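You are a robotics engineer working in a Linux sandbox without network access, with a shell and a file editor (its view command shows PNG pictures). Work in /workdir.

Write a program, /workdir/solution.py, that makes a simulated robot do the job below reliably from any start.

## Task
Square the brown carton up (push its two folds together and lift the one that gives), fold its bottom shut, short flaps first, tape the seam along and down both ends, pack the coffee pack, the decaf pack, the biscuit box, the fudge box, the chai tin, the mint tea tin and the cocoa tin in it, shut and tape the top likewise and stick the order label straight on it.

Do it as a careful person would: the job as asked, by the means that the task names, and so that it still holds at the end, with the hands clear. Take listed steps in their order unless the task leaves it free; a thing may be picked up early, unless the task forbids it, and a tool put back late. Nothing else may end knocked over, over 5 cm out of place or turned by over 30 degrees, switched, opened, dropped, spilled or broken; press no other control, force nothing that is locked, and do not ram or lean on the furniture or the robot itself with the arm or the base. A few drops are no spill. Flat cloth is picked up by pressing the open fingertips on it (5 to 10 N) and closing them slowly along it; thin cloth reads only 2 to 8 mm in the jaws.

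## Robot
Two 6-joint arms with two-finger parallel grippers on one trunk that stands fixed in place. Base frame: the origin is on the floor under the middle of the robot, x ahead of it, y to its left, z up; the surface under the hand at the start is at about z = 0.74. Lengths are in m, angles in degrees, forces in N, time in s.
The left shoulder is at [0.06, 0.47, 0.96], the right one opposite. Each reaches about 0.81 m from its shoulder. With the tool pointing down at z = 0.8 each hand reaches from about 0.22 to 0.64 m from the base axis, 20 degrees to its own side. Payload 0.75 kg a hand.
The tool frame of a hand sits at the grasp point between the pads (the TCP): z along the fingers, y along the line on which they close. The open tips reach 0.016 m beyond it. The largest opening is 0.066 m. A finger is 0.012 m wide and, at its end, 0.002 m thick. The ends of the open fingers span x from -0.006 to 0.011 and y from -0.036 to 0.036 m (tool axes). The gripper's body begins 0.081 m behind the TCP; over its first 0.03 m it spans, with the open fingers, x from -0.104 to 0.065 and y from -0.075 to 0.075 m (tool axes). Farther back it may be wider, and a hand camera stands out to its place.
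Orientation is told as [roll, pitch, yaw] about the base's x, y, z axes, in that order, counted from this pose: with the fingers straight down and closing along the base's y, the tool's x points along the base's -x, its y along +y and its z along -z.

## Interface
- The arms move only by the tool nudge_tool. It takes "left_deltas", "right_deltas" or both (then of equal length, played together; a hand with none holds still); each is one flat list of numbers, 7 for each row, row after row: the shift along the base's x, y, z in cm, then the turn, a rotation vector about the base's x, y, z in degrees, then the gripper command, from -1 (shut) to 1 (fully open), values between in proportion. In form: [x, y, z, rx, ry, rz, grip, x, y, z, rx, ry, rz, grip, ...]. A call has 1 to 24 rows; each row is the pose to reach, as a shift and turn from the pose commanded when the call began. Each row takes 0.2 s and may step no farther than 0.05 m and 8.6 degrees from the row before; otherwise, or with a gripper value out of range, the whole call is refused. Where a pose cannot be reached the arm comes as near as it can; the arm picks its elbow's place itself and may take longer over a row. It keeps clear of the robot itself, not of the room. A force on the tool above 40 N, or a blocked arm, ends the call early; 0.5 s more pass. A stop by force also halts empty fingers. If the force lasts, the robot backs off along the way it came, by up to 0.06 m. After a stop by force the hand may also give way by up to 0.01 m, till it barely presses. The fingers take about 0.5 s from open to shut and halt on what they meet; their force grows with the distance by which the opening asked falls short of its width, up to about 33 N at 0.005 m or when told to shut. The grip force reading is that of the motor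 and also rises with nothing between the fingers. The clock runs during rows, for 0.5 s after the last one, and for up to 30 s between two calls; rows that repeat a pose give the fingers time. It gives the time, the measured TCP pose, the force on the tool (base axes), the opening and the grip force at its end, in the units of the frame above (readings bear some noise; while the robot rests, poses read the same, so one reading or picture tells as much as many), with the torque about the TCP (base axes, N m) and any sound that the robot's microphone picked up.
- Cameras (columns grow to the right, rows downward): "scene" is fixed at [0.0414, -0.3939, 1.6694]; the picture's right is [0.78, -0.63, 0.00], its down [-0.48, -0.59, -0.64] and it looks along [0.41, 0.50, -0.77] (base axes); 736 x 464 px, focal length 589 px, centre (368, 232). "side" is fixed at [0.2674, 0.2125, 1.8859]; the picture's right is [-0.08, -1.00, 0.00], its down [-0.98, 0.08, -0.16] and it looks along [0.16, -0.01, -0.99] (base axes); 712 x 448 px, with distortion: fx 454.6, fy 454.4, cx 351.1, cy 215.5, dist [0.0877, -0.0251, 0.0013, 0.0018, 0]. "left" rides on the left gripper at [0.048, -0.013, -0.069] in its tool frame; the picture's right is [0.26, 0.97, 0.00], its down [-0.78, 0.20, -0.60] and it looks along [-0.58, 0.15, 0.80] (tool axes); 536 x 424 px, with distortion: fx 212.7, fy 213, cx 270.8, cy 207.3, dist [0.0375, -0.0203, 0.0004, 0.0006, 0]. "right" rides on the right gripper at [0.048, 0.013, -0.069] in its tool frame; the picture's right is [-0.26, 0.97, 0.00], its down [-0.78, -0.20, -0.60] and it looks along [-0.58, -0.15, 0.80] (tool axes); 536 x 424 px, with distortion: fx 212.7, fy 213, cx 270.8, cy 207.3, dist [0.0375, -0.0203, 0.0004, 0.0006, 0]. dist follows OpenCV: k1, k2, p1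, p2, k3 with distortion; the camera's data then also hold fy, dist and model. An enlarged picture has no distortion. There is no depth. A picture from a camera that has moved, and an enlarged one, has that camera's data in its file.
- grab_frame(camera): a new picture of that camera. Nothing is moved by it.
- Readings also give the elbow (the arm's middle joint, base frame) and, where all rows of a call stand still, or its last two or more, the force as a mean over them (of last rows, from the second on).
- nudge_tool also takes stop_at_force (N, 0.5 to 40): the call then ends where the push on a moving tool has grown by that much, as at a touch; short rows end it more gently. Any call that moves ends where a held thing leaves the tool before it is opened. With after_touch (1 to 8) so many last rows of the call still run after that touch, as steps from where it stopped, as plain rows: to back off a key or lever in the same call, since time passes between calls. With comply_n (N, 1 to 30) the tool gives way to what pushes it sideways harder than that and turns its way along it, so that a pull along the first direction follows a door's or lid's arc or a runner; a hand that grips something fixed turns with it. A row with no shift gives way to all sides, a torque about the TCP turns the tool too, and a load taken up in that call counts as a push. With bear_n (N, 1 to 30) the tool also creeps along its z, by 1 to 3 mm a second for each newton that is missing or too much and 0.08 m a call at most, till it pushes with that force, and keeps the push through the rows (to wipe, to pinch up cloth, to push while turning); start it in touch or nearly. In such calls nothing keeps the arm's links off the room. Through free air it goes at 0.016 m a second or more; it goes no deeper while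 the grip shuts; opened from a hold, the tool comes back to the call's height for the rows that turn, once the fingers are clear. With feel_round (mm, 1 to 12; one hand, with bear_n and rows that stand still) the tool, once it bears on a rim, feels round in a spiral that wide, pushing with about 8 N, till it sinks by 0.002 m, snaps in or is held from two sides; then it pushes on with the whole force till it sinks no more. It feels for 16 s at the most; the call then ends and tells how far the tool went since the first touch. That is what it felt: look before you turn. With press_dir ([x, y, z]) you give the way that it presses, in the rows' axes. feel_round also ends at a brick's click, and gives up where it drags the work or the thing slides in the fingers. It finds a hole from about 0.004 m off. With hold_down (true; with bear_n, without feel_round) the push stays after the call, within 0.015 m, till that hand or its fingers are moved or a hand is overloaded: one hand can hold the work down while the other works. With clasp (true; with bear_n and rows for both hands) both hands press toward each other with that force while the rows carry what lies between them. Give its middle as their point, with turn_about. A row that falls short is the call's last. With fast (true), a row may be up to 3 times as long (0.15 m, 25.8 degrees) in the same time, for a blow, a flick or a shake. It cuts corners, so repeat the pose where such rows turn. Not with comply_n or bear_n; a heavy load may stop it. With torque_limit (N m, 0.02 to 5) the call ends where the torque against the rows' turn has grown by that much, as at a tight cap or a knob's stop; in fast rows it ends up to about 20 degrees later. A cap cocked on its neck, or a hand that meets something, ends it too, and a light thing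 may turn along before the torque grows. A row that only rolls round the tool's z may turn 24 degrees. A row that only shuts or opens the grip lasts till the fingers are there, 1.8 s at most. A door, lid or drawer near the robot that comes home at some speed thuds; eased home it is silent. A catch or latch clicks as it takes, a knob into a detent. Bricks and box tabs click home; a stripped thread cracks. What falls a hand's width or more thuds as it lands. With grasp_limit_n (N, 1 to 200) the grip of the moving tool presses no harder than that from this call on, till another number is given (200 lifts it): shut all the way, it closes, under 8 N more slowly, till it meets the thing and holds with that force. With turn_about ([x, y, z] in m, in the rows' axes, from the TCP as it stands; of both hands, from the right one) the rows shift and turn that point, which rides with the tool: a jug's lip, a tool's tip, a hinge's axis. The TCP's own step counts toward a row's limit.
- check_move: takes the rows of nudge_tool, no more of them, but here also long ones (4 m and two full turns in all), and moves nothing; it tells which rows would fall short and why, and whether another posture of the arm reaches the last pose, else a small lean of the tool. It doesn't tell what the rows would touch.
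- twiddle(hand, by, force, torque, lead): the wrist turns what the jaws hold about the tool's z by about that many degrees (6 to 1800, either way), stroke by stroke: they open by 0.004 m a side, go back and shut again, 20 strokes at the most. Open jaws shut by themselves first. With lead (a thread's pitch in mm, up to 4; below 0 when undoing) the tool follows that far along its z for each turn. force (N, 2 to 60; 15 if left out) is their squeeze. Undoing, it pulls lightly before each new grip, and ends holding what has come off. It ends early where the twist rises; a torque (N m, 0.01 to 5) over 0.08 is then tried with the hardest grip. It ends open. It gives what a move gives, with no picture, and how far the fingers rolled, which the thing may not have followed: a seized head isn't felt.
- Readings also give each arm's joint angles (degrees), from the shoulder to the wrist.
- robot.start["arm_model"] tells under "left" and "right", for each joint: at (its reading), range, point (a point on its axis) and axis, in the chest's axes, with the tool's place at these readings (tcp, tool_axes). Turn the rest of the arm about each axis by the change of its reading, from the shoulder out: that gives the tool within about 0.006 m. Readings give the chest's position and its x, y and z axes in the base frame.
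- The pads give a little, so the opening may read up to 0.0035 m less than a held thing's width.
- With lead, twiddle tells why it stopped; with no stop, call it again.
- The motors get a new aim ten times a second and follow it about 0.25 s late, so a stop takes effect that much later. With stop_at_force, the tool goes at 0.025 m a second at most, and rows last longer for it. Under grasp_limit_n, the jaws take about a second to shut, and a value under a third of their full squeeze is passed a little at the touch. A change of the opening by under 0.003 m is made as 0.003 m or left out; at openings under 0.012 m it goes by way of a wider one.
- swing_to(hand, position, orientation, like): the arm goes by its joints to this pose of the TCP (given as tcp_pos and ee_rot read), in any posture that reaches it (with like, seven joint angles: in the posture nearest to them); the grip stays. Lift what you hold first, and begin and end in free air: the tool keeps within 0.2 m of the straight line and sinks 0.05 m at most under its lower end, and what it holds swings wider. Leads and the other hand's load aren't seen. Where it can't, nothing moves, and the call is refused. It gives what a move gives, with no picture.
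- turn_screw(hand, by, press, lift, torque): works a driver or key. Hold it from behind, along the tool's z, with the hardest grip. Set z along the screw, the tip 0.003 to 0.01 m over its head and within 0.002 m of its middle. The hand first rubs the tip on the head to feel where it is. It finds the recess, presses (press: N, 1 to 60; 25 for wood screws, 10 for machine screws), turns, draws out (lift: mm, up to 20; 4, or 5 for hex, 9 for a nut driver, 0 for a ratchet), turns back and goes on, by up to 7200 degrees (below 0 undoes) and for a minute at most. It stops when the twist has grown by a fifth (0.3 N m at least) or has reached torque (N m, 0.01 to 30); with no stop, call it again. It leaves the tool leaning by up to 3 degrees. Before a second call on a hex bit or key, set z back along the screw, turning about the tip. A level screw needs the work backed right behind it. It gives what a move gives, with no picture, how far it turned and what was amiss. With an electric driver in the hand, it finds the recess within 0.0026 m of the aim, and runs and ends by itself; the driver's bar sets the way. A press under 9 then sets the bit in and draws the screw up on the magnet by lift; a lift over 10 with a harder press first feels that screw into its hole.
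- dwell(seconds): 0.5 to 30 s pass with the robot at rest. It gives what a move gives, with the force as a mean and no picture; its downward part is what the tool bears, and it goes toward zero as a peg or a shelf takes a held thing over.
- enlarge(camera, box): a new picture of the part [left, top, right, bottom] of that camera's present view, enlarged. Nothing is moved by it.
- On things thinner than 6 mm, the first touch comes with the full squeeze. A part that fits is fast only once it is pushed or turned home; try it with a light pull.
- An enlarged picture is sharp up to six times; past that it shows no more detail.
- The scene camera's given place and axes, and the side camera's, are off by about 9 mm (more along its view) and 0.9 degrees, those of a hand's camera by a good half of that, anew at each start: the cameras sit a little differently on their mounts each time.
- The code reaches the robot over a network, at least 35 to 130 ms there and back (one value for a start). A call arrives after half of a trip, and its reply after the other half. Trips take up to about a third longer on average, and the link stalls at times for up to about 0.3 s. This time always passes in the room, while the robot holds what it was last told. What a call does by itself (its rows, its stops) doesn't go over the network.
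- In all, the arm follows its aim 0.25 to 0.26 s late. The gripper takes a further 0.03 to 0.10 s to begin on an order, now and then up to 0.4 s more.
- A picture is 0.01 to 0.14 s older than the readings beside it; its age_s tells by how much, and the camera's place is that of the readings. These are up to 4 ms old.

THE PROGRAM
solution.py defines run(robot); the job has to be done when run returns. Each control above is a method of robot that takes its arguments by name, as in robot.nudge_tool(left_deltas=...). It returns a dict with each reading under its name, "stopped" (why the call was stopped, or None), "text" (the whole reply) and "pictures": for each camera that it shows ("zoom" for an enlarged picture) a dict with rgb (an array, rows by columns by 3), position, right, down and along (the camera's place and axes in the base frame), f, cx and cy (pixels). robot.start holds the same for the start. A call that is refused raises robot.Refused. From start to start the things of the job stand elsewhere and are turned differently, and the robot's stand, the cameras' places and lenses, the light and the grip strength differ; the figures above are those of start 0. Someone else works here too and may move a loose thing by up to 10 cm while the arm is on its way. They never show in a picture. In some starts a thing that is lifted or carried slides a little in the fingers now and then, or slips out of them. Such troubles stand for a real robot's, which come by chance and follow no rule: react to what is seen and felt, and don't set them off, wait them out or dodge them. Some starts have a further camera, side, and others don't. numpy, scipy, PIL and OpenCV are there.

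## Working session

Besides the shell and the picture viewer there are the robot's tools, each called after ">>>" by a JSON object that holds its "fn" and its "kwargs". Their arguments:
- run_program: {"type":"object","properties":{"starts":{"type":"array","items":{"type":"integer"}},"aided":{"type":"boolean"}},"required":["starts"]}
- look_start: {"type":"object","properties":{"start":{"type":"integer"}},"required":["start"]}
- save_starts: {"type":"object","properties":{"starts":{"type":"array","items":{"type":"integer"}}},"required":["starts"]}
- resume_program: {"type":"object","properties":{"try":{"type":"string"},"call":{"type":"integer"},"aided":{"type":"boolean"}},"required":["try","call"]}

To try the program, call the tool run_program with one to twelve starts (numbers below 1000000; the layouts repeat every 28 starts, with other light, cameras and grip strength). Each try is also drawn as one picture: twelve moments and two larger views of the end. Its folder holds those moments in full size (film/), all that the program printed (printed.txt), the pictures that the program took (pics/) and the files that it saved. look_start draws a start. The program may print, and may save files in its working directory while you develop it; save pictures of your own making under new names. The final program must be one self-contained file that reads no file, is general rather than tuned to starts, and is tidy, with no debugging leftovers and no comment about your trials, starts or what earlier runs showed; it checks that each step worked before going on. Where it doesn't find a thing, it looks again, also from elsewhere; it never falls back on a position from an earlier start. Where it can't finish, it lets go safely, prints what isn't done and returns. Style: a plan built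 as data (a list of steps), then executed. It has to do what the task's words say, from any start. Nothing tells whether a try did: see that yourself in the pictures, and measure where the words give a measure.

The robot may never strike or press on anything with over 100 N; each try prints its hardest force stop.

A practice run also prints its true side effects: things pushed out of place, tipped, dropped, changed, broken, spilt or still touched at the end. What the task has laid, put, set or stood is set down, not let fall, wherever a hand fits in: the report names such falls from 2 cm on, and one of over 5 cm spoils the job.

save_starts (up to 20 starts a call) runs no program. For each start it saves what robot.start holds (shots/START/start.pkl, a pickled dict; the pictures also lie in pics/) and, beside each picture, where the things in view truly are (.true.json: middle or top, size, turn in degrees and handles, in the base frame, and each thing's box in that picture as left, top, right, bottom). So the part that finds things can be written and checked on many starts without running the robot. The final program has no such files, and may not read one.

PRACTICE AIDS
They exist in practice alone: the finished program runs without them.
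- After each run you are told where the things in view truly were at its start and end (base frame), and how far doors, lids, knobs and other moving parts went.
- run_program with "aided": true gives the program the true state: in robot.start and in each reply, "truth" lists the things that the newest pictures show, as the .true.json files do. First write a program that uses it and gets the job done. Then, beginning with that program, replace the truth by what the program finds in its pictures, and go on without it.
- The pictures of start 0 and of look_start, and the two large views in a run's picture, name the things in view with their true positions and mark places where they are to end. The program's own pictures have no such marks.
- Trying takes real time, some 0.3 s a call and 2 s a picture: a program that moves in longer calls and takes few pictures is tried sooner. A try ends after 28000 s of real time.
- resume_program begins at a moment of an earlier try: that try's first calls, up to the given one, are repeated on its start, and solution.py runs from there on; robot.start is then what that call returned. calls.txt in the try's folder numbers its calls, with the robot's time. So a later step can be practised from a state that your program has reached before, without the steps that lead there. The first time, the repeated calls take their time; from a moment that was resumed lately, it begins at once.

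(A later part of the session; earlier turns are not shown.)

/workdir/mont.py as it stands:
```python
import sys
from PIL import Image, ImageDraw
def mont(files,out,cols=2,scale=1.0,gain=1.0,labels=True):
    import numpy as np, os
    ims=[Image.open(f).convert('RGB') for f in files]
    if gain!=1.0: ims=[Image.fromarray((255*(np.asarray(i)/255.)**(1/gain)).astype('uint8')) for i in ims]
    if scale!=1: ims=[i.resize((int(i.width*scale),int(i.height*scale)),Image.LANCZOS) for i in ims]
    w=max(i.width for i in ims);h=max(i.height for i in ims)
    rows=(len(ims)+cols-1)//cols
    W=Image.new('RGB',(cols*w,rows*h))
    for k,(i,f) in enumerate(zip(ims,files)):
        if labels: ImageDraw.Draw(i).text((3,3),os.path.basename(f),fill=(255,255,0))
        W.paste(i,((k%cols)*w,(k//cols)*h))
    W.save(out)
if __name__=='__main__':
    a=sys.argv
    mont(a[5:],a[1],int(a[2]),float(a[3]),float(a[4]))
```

View /workdir/v/a.png

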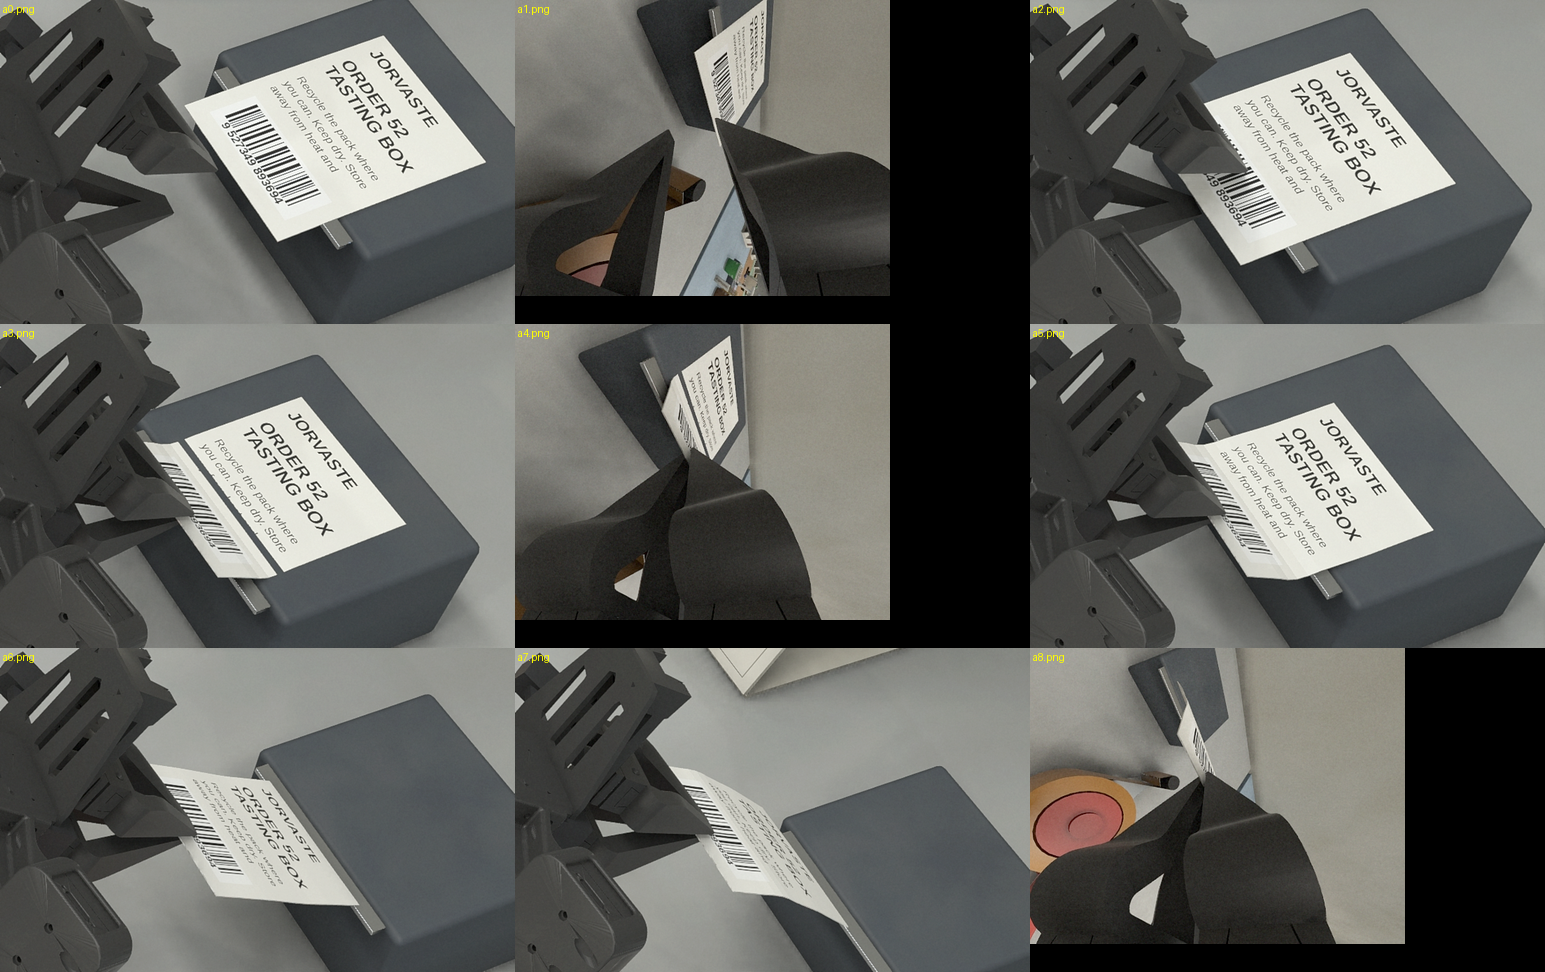

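```bash
cd /workdir; ls; wc -l src/*; cat build.sh; cat show.sh
```

```text
__pycache__
build.sh
cal
calib1.py
mont.py
pics
runs
shots
show.sh
solution.py
src
start0
states
t1.py
t10.py
t11.py
t12.py
t13.py
t14.py
t15.py
t16.py
t17.py
t18.py
t19.py
t2.py
t20.py
t21.py
t22.py
t23.py
t24.py
t25.py
t26.py
t27.py
t28.py
t3.py
t4.py
t5.py
t6.py
t7.py
t8.py
t9.py
tools.py
truecal.pkl
v
   83 src/calib.py
  204 src/core.py
  139 src/dev.py
   22 src/exp.py
   23 src/exp_clasp.py
   34 src/exp_close.py
   17 src/exp_f.py
   17 src/exp_fold.py
    9 src/exp_gun1.py
    4 src/exp_label.py
   25 src/exp_old.py
   97 src/exp_pack.py
   25 src/exp_square.py
   42 src/exp_stand.py
  115 src/exp_steps.py
   33 src/exp_straddle.py
   32 src/exp_tape.py
   16 src/exp_tape2.py
   77 src/exp_tmp.py
  143 src/rig.py
  298 src/see.py
 1455 total
#!/bin/bash
# build.sh file... : concatenates src files into solution.py
cd /workdir; for f in "$@"; do cat src/$f.py; echo; echo; done > solution.py; python3 -m py_compile solution.py
#!/bin/bash
# show.sh glob cols scale : log of the last run and a montage
cd /workdir; R=$(ls -d runs/* | sort -t/ -k2 -n | tail -1); echo $R; cat $R/log.txt | cut -c1-330 | tail -${4:-60}; [ -n "$1" ] && python3 mont.py v/a.png ${2:-3} ${3:-0.7} 1.3 $(cd $R; for f in $1.png; do echo $R/$f; done)
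echo "last call: $(tail -1 $R/calls.txt | cut -c1-60)"
```

```bash
cd /workdir; cat src/core.py src/rig.py src/dev.py
```

```text
import math
import numpy as np
import cv2
from scipy.spatial.transform import Rotation
from scipy.spatial import ConvexHull

# ---------------------------------------------------------------- geometry

X, Y, Z = np.eye(3)
DOWN = np.diag([-1.0, 1.0, -1.0])


def vec(*a):
    return np.array(a, float)


def unit(v):
    v = np.asarray(v, float)
    return v / np.linalg.norm(v)


def norm(v):
    return float(np.linalg.norm(v))


def from_turn(v):
    """The rotation of a rotation vector in degrees."""
    return cv2.Rodrigues(np.radians(v))[0]


def rot(axis, deg):
    return from_turn(unit(axis) * deg)


def turn_of(R):
    """The rotation vector of a rotation, in degrees."""
    return np.degrees(Rotation.from_matrix(R).as_rotvec())


def heading(deg):
    return vec(math.cos(math.radians(deg)), math.sin(math.radians(deg)), 0.0)


def wrap(deg, period=360.0):
    return (deg + period / 2) % period - period / 2


class Pose:
    """A rigid transform: a point and three axes (the columns of R)."""

    def __init__(self, p=(0, 0, 0), R=None):
        self.p = np.array(p, float)
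        self.R = np.eye(3) if R is None else np.array(R, float)

    def __matmul__(self, other):
        if isinstance(other, Pose):
            return Pose(self.p + self.R @ other.p, self.R @ other.R)
        return np.asarray(other, float) @ self.R.T + self.p

    def inv(self):
        return Pose(-self.R.T @ self.p, self.R.T)

    def shifted(self, d):
        return Pose(self.p + d, self.R)

    def turned(self, axis, deg, about=None):
        about = self.p if about is None else about
        Q = rot(axis, deg)
        return Pose(about + Q @ (self.p - about), Q @ self.R)

    def toward(self, other, t):
        return Pose(self.p + t * (other.p - self.p), from_turn(t * turn_of(other.R @ self.R.T)) @ self.R)

    def gap(self, other):
        return norm(other.p - self.p), norm(turn_of(other.R @ self.R.T))


def tool_axes(along, closing):
    """Tool axes with the fingers along one direction, closing as near as can be along another."""
    z = unit(along)
    y = unit(closing - z * np.dot(closing, z))
    return np.column_stack([np.cross(y, z), y, z])


# ---------------------------------------------------------------- arms

UPPER_ARM, UPPER_BEND, FOREARM, HAND = 0.3059, 11.31, 0.300, 0.200
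JOINT_DRAG = vec(0.13, 0.62, 0.40, 0.28, 0.18, 0.22)  # degrees by which friction holds each joint back
JOINT_STIFFNESS = vec(1.25, 5.5, 4.8, 1.0, 2.1, 0.8)  # N m for each degree
# the corners of the hand's rail, its two cameras and its motor, in tool axes
HAND_HULL = np.array([[x, y, z] for x in (-0.02, 0.02) for y in (-0.075, -0.04, 0.04, 0.075) for z in (-0.081, -0.111)]
                     + [[0.065, y, z] for y in (-0.025, 0.025) for z in (-0.06, -0.095)]
                     + [[x, y, z] for x in (-0.104, -0.065) for y in (-0.025, 0.025) for z in (-0.095, -0.145)]
                     + [[x, y, z] for x in (-0.035, 0.035) for y in (-0.035, 0.035) for z in (-0.14, -0.19, -0.235)])
# balls (x, y, z, radius) that cover one finger, counted from its pad, and the rest of the hand, in tool axes
FINGER_BALLS = np.array([[0.0025, 0.001, 0.011, 0.006], [0.002, 0.006, -0.012, 0.010], [0, 0.011, -0.036, 0.014], [0, 0.015, -0.06, 0.019]])
HAND_BALLS = np.array([[0, y, -0.098, 0.026] for y in (-0.055, -0.02, 0.02, 0.055)]
                      + [[0.045, 0, -0.078, 0.028], [-0.082, 0, -0.12, 0.035], [-0.045, 0, -0.11, 0.02],
                         [0, 0, -0.14, 0.042], [0, 0, -0.19, 0.045], [0, 0, -0.22, 0.048]])
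BEAM_FRONT, BEAM_TOP = 0.16, 0.85  # the beam that carries the arms
JOINT_RANGE = np.array([[-175, 175], [-104, 70], [2, 178], [-175, 175], [-105, 126], [-175, 175]], float)


class Arm:
    """One arm: its kinematics, its last reading and the pose that it is told to hold."""

    def __init__(self, name, start):
        self.name = name
        self.side = 1.0 if name == "left" else -1.0
        self.shoulder = np.array(start["arm_model"][name]["point"][1]) + start["chest position"]
        self.offsets, self.lens = np.zeros(6), Pose()
        self.read(start)
        self.aim, self.sent = self.pose, self.told
        self.sag, self.sense, self.load = np.zeros(6), np.zeros(6), np.zeros(3)
        self.grip = 1.0 if self.opening > 0.06 else -1.0
        self.carry()

    def carry(self, balls=np.zeros((0, 4)), weight=0.0, centre=np.zeros(3), contact=np.zeros(3)):
        """Notes what the hand holds: its shape, its weight and centre, and the point that it pushes with, in tool axes."""
        self.carried, self.weight, self.centre, self.contact = balls, weight, centre, contact

    def read(self, reply):
        get = lambda key: reply[self.name + "_" + key]
        self.told = Pose(get("tcp_pos"), Rotation.from_euler("xyz", get("ee_rot"), degrees=True).as_matrix() @ DOWN)
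        self.joints = np.delete(np.array(get("joint angles"), float), 2)
        self.pose = self.correction(self.joints) @ self.told
        self.force = np.array(get("force"), float)
        self.torque = np.array(get("ft_torque"), float)
        self.opening = get("opening")

    def correction(self, q):
        """What the joints' offsets do to the tool's pose in this posture."""
        return self.chain(q + self.offsets)[2] @ self.chain(q)[2].inv()

    def posture(self, pose, near):
        """The joint readings, nearest to the given ones, at which the tool truly has this pose."""
        q = min(self.postures(pose)[0], key=lambda q: np.abs(wrap(q - near)).sum())
        return q - self.offsets

    def give(self, q, force):
        """By how much the joints give way when the tool pushes with a force and bears what it carries."""
        if not (force.any() or self.weight):
            return np.zeros(6)
        work = lambda tool: (tool @ self.contact) @ force + (tool @ self.centre)[2] * self.weight
        at = work(self.chain(q)[2])
        return vec(*[work(self.chain(q + step)[2]) - at for step in np.degrees(1e-4) * np.eye(6)]) / 1e-4 / JOINT_STIFFNESS

    def order(self, pose, force, before):
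        """The pose to command, so that the tool truly gets to this one and pushes there with a force, and its posture."""
        q = self.posture(pose, before)
        self.sense = np.clip(self.sense + wrap(q - before) / 0.1, -1, 1)
        lead = self.chain(q + JOINT_DRAG * self.sense + self.give(q, force))[2] @ self.chain(q + self.offsets)[2].inv()
        order = lead @ pose
        return Pose(order.p + self.sag[:3], from_turn(self.sag[3:]) @ order.R), q

    def learn_sag(self):
        """Takes what a free move fell short by as the arm's sag."""
        miss = np.r_[self.aim.p - self.pose.p, turn_of(self.aim.R @ self.pose.R.T)]
        most = vec(0.012, 0.012, 0.03, 6, 6, 6)
        self.sag = np.clip(self.sag + 0.8 * miss, -most, most)

    def slack(self, pose):
        """How many degrees (or thrice as many millimetres) the arm has to spare at this pose; below 0 it can't take it."""
        (q, _), span = self.postures(pose)
        hull = pose @ HAND_HULL
        beam = np.maximum(hull[:, 0] - BEAM_FRONT, hull[:, 2] - BEAM_TOP).min()
        return min((q - JOINT_RANGE[:, 0]).min(), (JOINT_RANGE[:, 1] - q).min(), q[4] - 8,
                   (UPPER_ARM + FOREARM - 0.008 - span) / 0.003, beam / 0.003)

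    def chain(self, q):
        """The elbow, the wrist and the tool pose at these joint angles."""
        base = rot(Z, -self.side * q[0])
        elbow = self.shoulder + base @ rot(Y, q[1] + UPPER_BEND) @ Z * UPPER_ARM
        fore = base @ rot(Y, q[1] + q[2])
        wrist = elbow + fore @ Z * FOREARM
        R = fore @ rot(Z, -self.side * q[3]) @ rot(Y, q[4]) @ rot(Z, -self.side * q[5])
        return elbow, wrist, Pose(wrist + R @ Z * HAND, R)

    def balls(self, q, opening):
        """Balls that cover the arm at these joint angles, and what it carries."""
        elbow, wrist, tool = self.chain(q)
        finger = FINGER_BALLS + vec(0, opening / 2, 0, 0)
        hand = np.vstack([finger, finger * vec(1, -1, 1, 1), HAND_BALLS, self.carried])
        share = np.linspace(0.2, 1, 5)[:, None]
        links = np.vstack([self.shoulder + share * (elbow - self.shoulder), wrist + share * (elbow - wrist)])
        return np.vstack([tool @ hand[:, :3], links]), np.r_[hand[:, 3], np.full(len(links), 0.045)]

    def postures(self, pose):
        """The two sets of joint angles (elbow up) that give a tool pose, and how far the wrist is stretched out."""
        w = pose.p - pose.R[:, 2] * HAND - self.shoulder
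        span = norm(w)
        d = min(max(span, 0.05), UPPER_ARM + FOREARM - 1e-6)
        yaw = math.degrees(math.atan2(w[1], w[0]))
        lean = math.degrees(math.atan2(math.hypot(w[0], w[1]), w[2]))
        inner = math.degrees(math.acos((UPPER_ARM ** 2 + d * d - FOREARM ** 2) / (2 * UPPER_ARM * d)))
        bend = math.degrees(math.acos((d * d - UPPER_ARM ** 2 - FOREARM ** 2) / (2 * UPPER_ARM * FOREARM)))
        q1, q2 = lean - inner - UPPER_BEND, bend + UPPER_BEND
        M = (rot(Z, yaw) @ rot(Y, q1 + q2)).T @ pose.R
        b = math.degrees(math.acos(min(1.0, max(-1.0, M[2, 2]))))
        a = math.degrees(math.atan2(M[1, 2], M[0, 2]))
        c = math.degrees(math.atan2(M[2, 1], -M[2, 0]))
        s = -self.side
        return [vec(s * yaw, q1, q2, wrap(s * a), b, wrap(s * c)),
                vec(s * yaw, q1, q2, wrap(s * a + 180), -b, wrap(s * c + 180))], span
# ---------------------------------------------------------------- moving

ROW_TIME, MOST_ROWS, ROW_LIMIT = 0.2, 24, vec(0.049, 8.5)
JOINT_SWEEP = vec(1, 1, 1, 0.6, 0.6, 0.55)  # how much each joint moves the hand, by comparison
EASY_RANGE = np.array([[-90, 110], [-60, 62], [25, 160], [-165, 165], [15, 118], [-168, 168]], float)


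class Failed(Exception):
    """A step can't be done."""


class Rig:
    """Moves the two arms along paths of absolute poses."""

    def __init__(self, robot):
        self.robot = robot
        self.left, self.right = Arm("left", robot.start), Arm("right", robot.start)
        self.arms = [self.left, self.right]
        self.reply = robot.start
        self.obstacles = list

    def take(self, reply):
        self.reply = reply
        for arm in self.arms:
            arm.read(reply)
        stopped = reply.get("stopped") or ("out of reach" if "out of reach" in reply["text"] else None)
        if stopped:
            for arm in self.arms:
                arm.aim, arm.sent, arm.sense, arm.load = arm.pose, arm.told, np.zeros(6), np.zeros(3)
        return stopped

    def play(self, rows, touching=(), **options):
        """Plays {arm: [(pose, grip, force), ...]}, all of one length; gives the reason if it was stopped."""
        orders = {}
        for arm, own in rows.items():
            q, orders[arm] = arm.posture(arm.aim if arm in touching else arm.pose, arm.joints), [arm.sent]
            for pose, _, force in own:
                order, q = arm.order(pose, force, q)
                orders[arm].append(order)
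        steps = []
        for k in range(len(own)):
            n = math.ceil(max((np.array(o[k].gap(o[k + 1])) / ROW_LIMIT).max() for o in orders.values()) + 1e-9)
            steps += [(k, (i + 1) / n) for i in range(n)]
        size = math.ceil(len(steps) / math.ceil(len(steps) / MOST_ROWS))
        for first in range(0, len(steps), size):
            args = dict(options)
            for arm, own in rows.items():
                numbers = args[arm.name + "_deltas"] = []
                for k, share in steps[first:first + size]:
                    order = orders[arm][k].toward(orders[arm][k + 1], share)
                    numbers += map(float, [*(100 * (order.p - arm.sent.p)), *turn_of(order.R @ arm.sent.R.T), own[k][1]])
                arm.sent, (arm.aim, arm.grip, arm.load) = order, own[k]
            stopped = self.take(self.robot.nudge_tool(**args))
            if stopped:
                return stopped
        for arm in rows:
            if arm not in touching:
                arm.learn_sag()
        return None

    def follow(self, paths, speed=0.2, spin=40.0, grips=None, loads=None, hold=0, **options):
        """Moves arms in step through {arm: [pose, ...]}, at so many m/s and degrees/s at most.

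        `loads` gives the force with which an arm is to push, for all of its poses or for each; the others let up.
        """
        rows = {arm: [] for arm in paths}
        legs = max(len(p) for p in paths.values())
        filled = lambda first, rest: [first] + list(rest) + [rest[-1]] * (legs - len(rest))
        way = {arm: filled(arm.aim, p) for arm, p in paths.items()}
        load = {arm: filled(arm.load, np.atleast_2d((loads or {}).get(arm, np.zeros(3)))) for arm in paths}
        for k in range(legs):
            gaps = np.array([[*way[arm][k].gap(way[arm][k + 1]), norm(load[arm][k + 1] - load[arm][k])] for arm in paths])
            n = max(1, math.ceil((gaps / vec(speed, spin, 15.0)).max() / ROW_TIME - 1e-6))
            for arm in paths:
                grip = (grips or {}).get(arm, arm.grip)
                rows[arm] += [(way[arm][k].toward(way[arm][k + 1], t), grip, (1 - t) * load[arm][k] + t * load[arm][k + 1])
                              for t in np.arange(1, n + 1) / n]
        for r in rows.values():
            r += [r[-1]] * hold
        return self.play(rows, **options)

    def move(self, arm, *poses, grip=None, load=None, **options):
        return self.follow({arm: poses}, grips={} if grip is None else {arm: grip}, loads={} if load is None else {arm: load}, **options)

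    def push(self, arm, *poses, speed=0.05, **options):
        """A move in touch with something."""
        return self.move(arm, *poses, speed=speed, touching=[arm], **options)

    def settle(self, *arms, within=0.0015):
        """Trims free arms onto their aims."""
        for _ in range(3):
            off = [arm for arm in arms if norm(arm.aim.p - arm.pose.p) > within]
            if not off or self.follow({arm: [arm.aim] for arm in off}):
                break

    def clearance(self, arm, opening):
        """A function that gives the free room round an arm at some joint angles."""
        other = self.arms[arm is self.left]
        others, radii = other.balls(other.joints + other.offsets, other.opening)
        blocks = self.obstacles()
        at, axes, half = (np.array(part) for part in zip(*[(pose.p, pose.R, np.array(size) / 2) for pose, size in blocks]))

        def room(q):
            points, own = arm.balls(q, opening)
            beyond = np.abs((points - at[:, None]) @ axes) - half[:, None]
            apart = np.linalg.norm(np.maximum(beyond, 0), axis=2) + np.minimum(beyond.max(2), 0)
            between = np.linalg.norm(points - others[:, None], axis=2) - radii[:, None] - 0.01
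            return (np.vstack([apart, between]) - own).min()
        return room

    def route(self, arm, pose, opening, margin=0.025):
        """Poses along a free way to a pose, straight in the joint angles but for a detour or two; nothing if there is none."""
        room = self.clearance(arm, opening)
        first, last = arm.posture(arm.aim, arm.joints) + arm.offsets, arm.postures(pose)[0][0]
        ends = [(q, room(q) - 0.002) for q in (first, last)]
        steps = lambda a, b, size: np.linspace(a, b, 1 + math.ceil(np.abs((b - a) * JOINT_SWEEP).max() / size + 1e-6))[1:]
        needed = lambda q: min(margin, *[spare + 0.0008 * max(0, np.abs((q - end) * JOINT_SWEEP).max() - 3) for end, spare in ends])
        free = lambda a, b: all(room(q) > needed(q) for size in (12, 2.5) for q in steps(a, b, size))
        length = lambda way: np.linalg.norm(np.diff(way, axis=0) * JOINT_SWEEP, axis=1).sum()
        dice = np.random.default_rng(0)
        detour = lambda t, spread: np.clip(first + t * (last - first) + dice.normal(0, spread, 6) * vec(1, 1, 1, 1.3, 1.3, 2), *EASY_RANGE.T)
        ways = [[first, last]] + sorted(([first, detour(dice.random(), dice.uniform(5, 30)), last] for _ in range(300)), key=length)
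        ways += sorted(([first, detour(0.1, 20), detour(0.9, 20), last] for _ in range(600)), key=length)
        for way in ways:
            if all(room(q) > margin for q in way[1:-1]) and all(free(a, b) for a, b in zip(way, way[1:])):
                return [arm.chain(q)[2] for a, b in zip(way, way[1:]) for q in steps(a, b, 4)][:-1] + [pose]
        return None

    def travel(self, arm, pose, *further, grip=None, **options):
        """Takes an arm clear of everything to a pose, and straight on through further ones."""
        way = self.route(arm, pose, max(arm.opening, 0.033 * (1 + (-1 if grip is None else grip))))
        if way is None:
            raise Failed("the %s hand has no free way" % arm.name)
        return self.move(arm, *way, *further, grip=grip, **options)

    def look(self, camera):
        self.shot = self.robot.grab_frame(camera=camera)
        arm = next((arm for arm in self.arms if arm.name == camera), None)
        view = View(self.shot["pictures"][camera], arm)
        if hasattr(arm, "grey"):
            view.balance(arm.grey)
            view.clear = arm.clear
        return view
import time, json, pickle
from PIL import Image
np.set_printoptions(precision=4, suppress=True, linewidth=200)
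def ints(v): return '(' + ','.join(str(int(round(x))) for x in v) + ')'
def st(rig, tag='', who='lr'):
    s = '%s t=%.1f' % (tag, rig.reply.get('time', -1))
    for a in rig.arms:
        if a.name[0] in who: s += ' | %s s%s p%s e%s r%.1f F%s o%.1f' % (a.name[0], ints(1000*a.sag[:3]), ints(1000*a.pose.p), ints(1000*(a.pose.p - a.aim.p)), a.pose.gap(a.aim)[1], ints(a.force), 1000*a.opening)
    print(s)
def truth(rig):
    return {t['name']: t for t in (rig.shot.get('truth') or [])}
def snap(rig, cam, name, box=None):
    r = rig.robot.enlarge(camera=cam, box=[int(b) for b in box]) if box is not None else rig.robot.grab_frame(camera=cam)
    rig.shot = r
    p = r['pictures']['zoom' if box is not None else cam]
    Image.fromarray(p['rgb']).save(name + '.png')
    pickle.dump(dict(pic=p, truth=r.get('truth'), arms={a.name: (a.pose.p, a.pose.R, a.joints, a.opening) for a in rig.arms}), open(name + '.pkl', 'wb'))
    return View(p)
def zoom(rig, cam, name, at, size):
    v = View(rig.robot.start['pictures'][cam]) if cam in rig.robot.start.get('pictures', {}) else getattr(rig, '_v' + cam, None)
    if v is None:
        v = rig.look(cam); setattr(rig, '_v' + cam, v)
    c = v.project(at)[0]; h = size / 2 * v.K[0, 0] / norm(v.pose.p - at)
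    H, W = v.rgb.shape[:2]
    return snap(rig, cam, name, [max(0, c[0] - h * 1.5), max(0, c[1] - h), min(W, c[0] + h * 1.5), min(H, c[1] + h)])
import builtins
_log = open('log.txt', 'w')
def print(*a, **k):
    builtins.print(*a, **k, file=_log); _log.flush()
def cal4(rig):
    rig.left.offsets=vec(-1.2,0.1,-0.2,2.6,1.3,-3.0); rig.right.offsets=vec(1.1,0.2,-0.2,-2.6,-0.8,4.6)
    for a in rig.arms: a.read(rig.reply); a.aim=a.pose
def parts(rig, cam=None):
    if cam: rig.look(cam)
    T=truth(rig); c=T.get('brown carton')
    f=lambda t:'%s y%d t%d'%(ints(1000*np.array(t['centre'])),t['yaw'],t['tilt'])
    print('    box', f(c) if c else None, ' '.join(sorted('%s=%d'%(k.replace('brown carton ','').replace(' bottom flap','B').replace(' top flap','T').replace(' wall','W'),round(t['now'])) for k,t in T.items() if 'now' in t)), *['gun '+f(t) for k,t in T.items() if 'gun' in k])
class Quit(Exception): pass
def run(robot):
    try: experiment(robot)
    except Quit: pass
_take = Rig.take
def _take2(self, reply):
    extra = [l for l in reply['text'].split('\n') if not l.startswith(('time:', 'left_', 'right_', 'chest')) and 'joints allow' not in l and 'stops so far' not in l]
    if extra: print('  >> t=%.1f' % reply.get('time', -1), ' / '.join(extra)[:200])
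    r=_take(self, reply)
    if r and not getattr(self,'lax',False):
        st(self,'STOP'); snap(self,'scene','a9'); ang(self,None); raise Quit()
    return r
Rig.take = _take2
def ang(rig, cam='right'):
    if cam: rig.look(cam)
    T=truth(rig); c=T.get('brown carton')
    print('    box', c and (c['centre'], c['yaw'], c['tilt']), ' '.join(sorted('%s=%.1f'%(k.replace('brown carton ','').replace(' bottom flap','B').replace(' top flap','T').replace(' wall','W'),t['now']) for k,t in T.items() if 'now' in t)))
def hz(rig, cam, name, at, half):
    v=rig.look(cam); c=v.project(at)[0]
    return snap(rig,cam,name,[max(0,c[0]-half*1.25),max(0,c[1]-half),min(536,c[0]+half*1.25),min(424,c[1]+half)])
def tip(p, d, closing):
    d = unit(d); return Pose(np.array(p) - 0.016 * d, tool_axes(d, closing))
def lean(tilt, toward):
    """finger direction: tilted from straight down toward a heading"""
    return heading(toward)*math.sin(math.radians(tilt))-Z*math.cos(math.radians(tilt))
def finger(p, d, closing, off):
    R=tool_axes(d, closing); return Pose(np.array(p)-R@vec(0.0025,off,0.016),R)
def frame(rig):
    t=truth(rig)['brown carton']; return Pose(vec(t['centre'][0],t['centre'][1],0.74),rot(Z,t['yaw']+90))
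def cal(rig):
    import glob
    key=np.array(rig.robot.start['pictures']['scene']['position']) if 'scene' in rig.robot.start.get('pictures',{}) and 'START' not in globals() else None
    for f in glob.glob('/workdir/cal/*.pkl'):
        d=pickle.load(open(f,'rb'))
        if (f.endswith('/%d.pkl'%START) if key is None else norm(key-d['key'])<1e-6):
            for a in rig.arms:
                c=d[a.name]; a.offsets,a.lens,a.grey,a.clear,a.tips=c['offsets'],Pose(c['lp'],from_turn(c['lr'])),c['grey'],c['clear'],c['tips']
                a.read(rig.reply); a.aim=a.pose
            return
    raise Exception('no cal')
_read = Arm.read; READS=[]
def _read2(self, reply):
    _read(self, reply)
    if hasattr(self,'sent'):
        READS.append((self.name,self.joints,self.told.p,self.told.R,self.sent.p,self.sent.R,self.force,self.torque,reply.get('stopped'))); pickle.dump(READS,open('reads.pkl','wb'))
Arm.read=_read2
def boxframe(rig, cam=None, show=True):
    """true box frame: x long (left wall +), y (back wall +), z bottom->top"""
    from scipy.optimize import least_squares
    if cam: rig.look(cam)
    T={k.replace('brown carton ',''):t for k,t in truth(rig).items() if 'pivot' in t}
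    phi=[t['now'] if k!='back wall' else 180-t['now'] for k,t in T.items() if 'wall' in k]
    def model(phi):
        c,s=math.cos(math.radians(phi)),math.sin(math.radians(phi)); u=vec(-c,s,0); n=vec(s,c,0); m={}
        for e,sg in (('bottom',-1),('top',1)):
            m['front %s flap'%e]=(-0.085*u+vec(0,-0.00175,0.051*sg),-sg*X); m['back %s flap'%e]=(0.085*u+vec(0,0.00175,0.051*sg),sg*X)
            m['right %s flap'%e]=(-0.12*X-0.00175*n+0.047*sg*Z,sg*u); m['left %s flap'%e]=(0.12*X+0.00175*n+0.047*sg*Z,-sg*u)
        m['right wall']=(-0.12*X-0.085*u,-Z); m['back wall']=(-0.12*X+0.085*u,-Z); m['left wall']=(0.12*X+0.085*u,-Z)
        return m
    def res(x):
        P=Pose(x[:3],from_turn(x[3:6])); m=model(x[6])
        return np.concatenate([np.r_[P@m[k][0]-t['pivot'],0.05*(P.R@m[k][1]-t['axis'])] for k,t in T.items()]+[[(x[6]-p)*0.01 for p in phi],[(x[6]-90)*1e-5]])
    if not T: print('    no box'); return None
    best=min((least_squares(res,np.r_[0.45,0,0.85,r,90]) for r in ([70,70,70],[0,0,0],[170,0,0],[0,170,0],[0,0,170],[120,120,0])),key=lambda r:r.cost)
    x=best.x; B=Pose(x[:3],from_turn(x[3:6])); rig.phi=x[6]
    if show: print('    B%s hd%.1f up%s phi%.1f res%.1f'%(ints(1000*B.p),math.degrees(math.atan2(B.R[1,0],B.R[0,0])),ints(100*B.R[:,2]),x[6],1000*np.abs(best.fun).max()),' '.join(sorted('%s=%d'%(k.replace(' bottom flap','B').replace(' top flap','T'),round(t['now'])) for k,t in T.items() if 'flap' in k)))
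    return B
def jp(arm, poses, q=None):
    q=arm.postures(poses[0])[0][0] if q is None else q; Q=[]
    for p in poses: q=arm.posture(p,q); Q.append(q)
    Q=np.array(Q); print('  jp',arm.name,ints(Q[0]),ints(Q[-1]),'min',ints(Q.min(0)),'max',ints(Q.max(0)),'slack %.0f'%min(arm.slack(p) for p in poses))
FIXED=[(Pose(vec(0.5,0,0.64)),(1.2,2.4,0.2)),(Pose(vec(0,0,0.7)),(0.30,1.2,0.28)),(Pose(vec(0.86,0.1,0.85)),(0.2,0.7,0.25))]
def world(rig):
    """obstacles from the truth; rig.box = (pose,size) of the carton"""
    if not hasattr(rig,'known'): rig.known={}
    for k,t in truth(rig).items():
        if 'size' in t and 'centre' in t and 'carton' not in k: rig.known[k]=(Pose(t['centre'],rot(Z,t['yaw'])),t['size'])
    rig.obstacles=lambda: FIXED+list(rig.known.values())+([rig.box] if getattr(rig,'box',None) else [])
def back(pose,d): return pose.shifted(-d*pose.R[:,2])
import os
_play=Rig.play
def _play2(self,*a,**k):
    r=_play(self,*a,**k)
    d={x.name:dict(q=x.joints,aim=(x.aim.p,x.aim.R),sent=(x.sent.p,x.sent.R),sag=x.sag,sense=x.sense,load=x.load,grip=x.grip,carried=(x.carried,x.weight,x.centre,x.contact)) for x in self.arms}
    d['keep']=KEEP
    pickle.dump(d,open('/workdir/states/%s_%07.1f.pkl'%(os.getpid(),self.reply['time']),'wb'))
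    return r
Rig.play=_play2; KEEP={}
def restore(rig):
    import glob
    t=rig.robot.start['time']; best=None
    for f in sorted(glob.glob('/workdir/states/*.pkl'),key=os.path.getmtime):
        if -0.2<t-float(f.split('_')[-1][:-4])<12:
            d=pickle.load(open(f,'rb')); e=sum(np.abs(d[a.name]['q']-a.joints).sum() for a in rig.arms)+0.02*(t-float(f.split('_')[-1][:-4]))
            if best is None or e<=best[0]: best=(e,d)
    if best is None or best[0]>3: print('no state',best and best[0]); return
    for a in rig.arms:
        s=best[1][a.name]; a.aim,a.sent,a.sag,a.sense,a.load,a.grip,c=Pose(*s['aim']),Pose(*s['sent']),s['sag'],s['sense'],s['load'],s['grip'],s['carried']
        if isinstance(c,tuple): a.carry(*c)
    KEEP.update(best[1]['keep'])
def begin(robot):
    rig=Rig(robot); cal(rig); restore(rig); rig.look('scene'); world(rig); return rig,rig.left,rig.right
```

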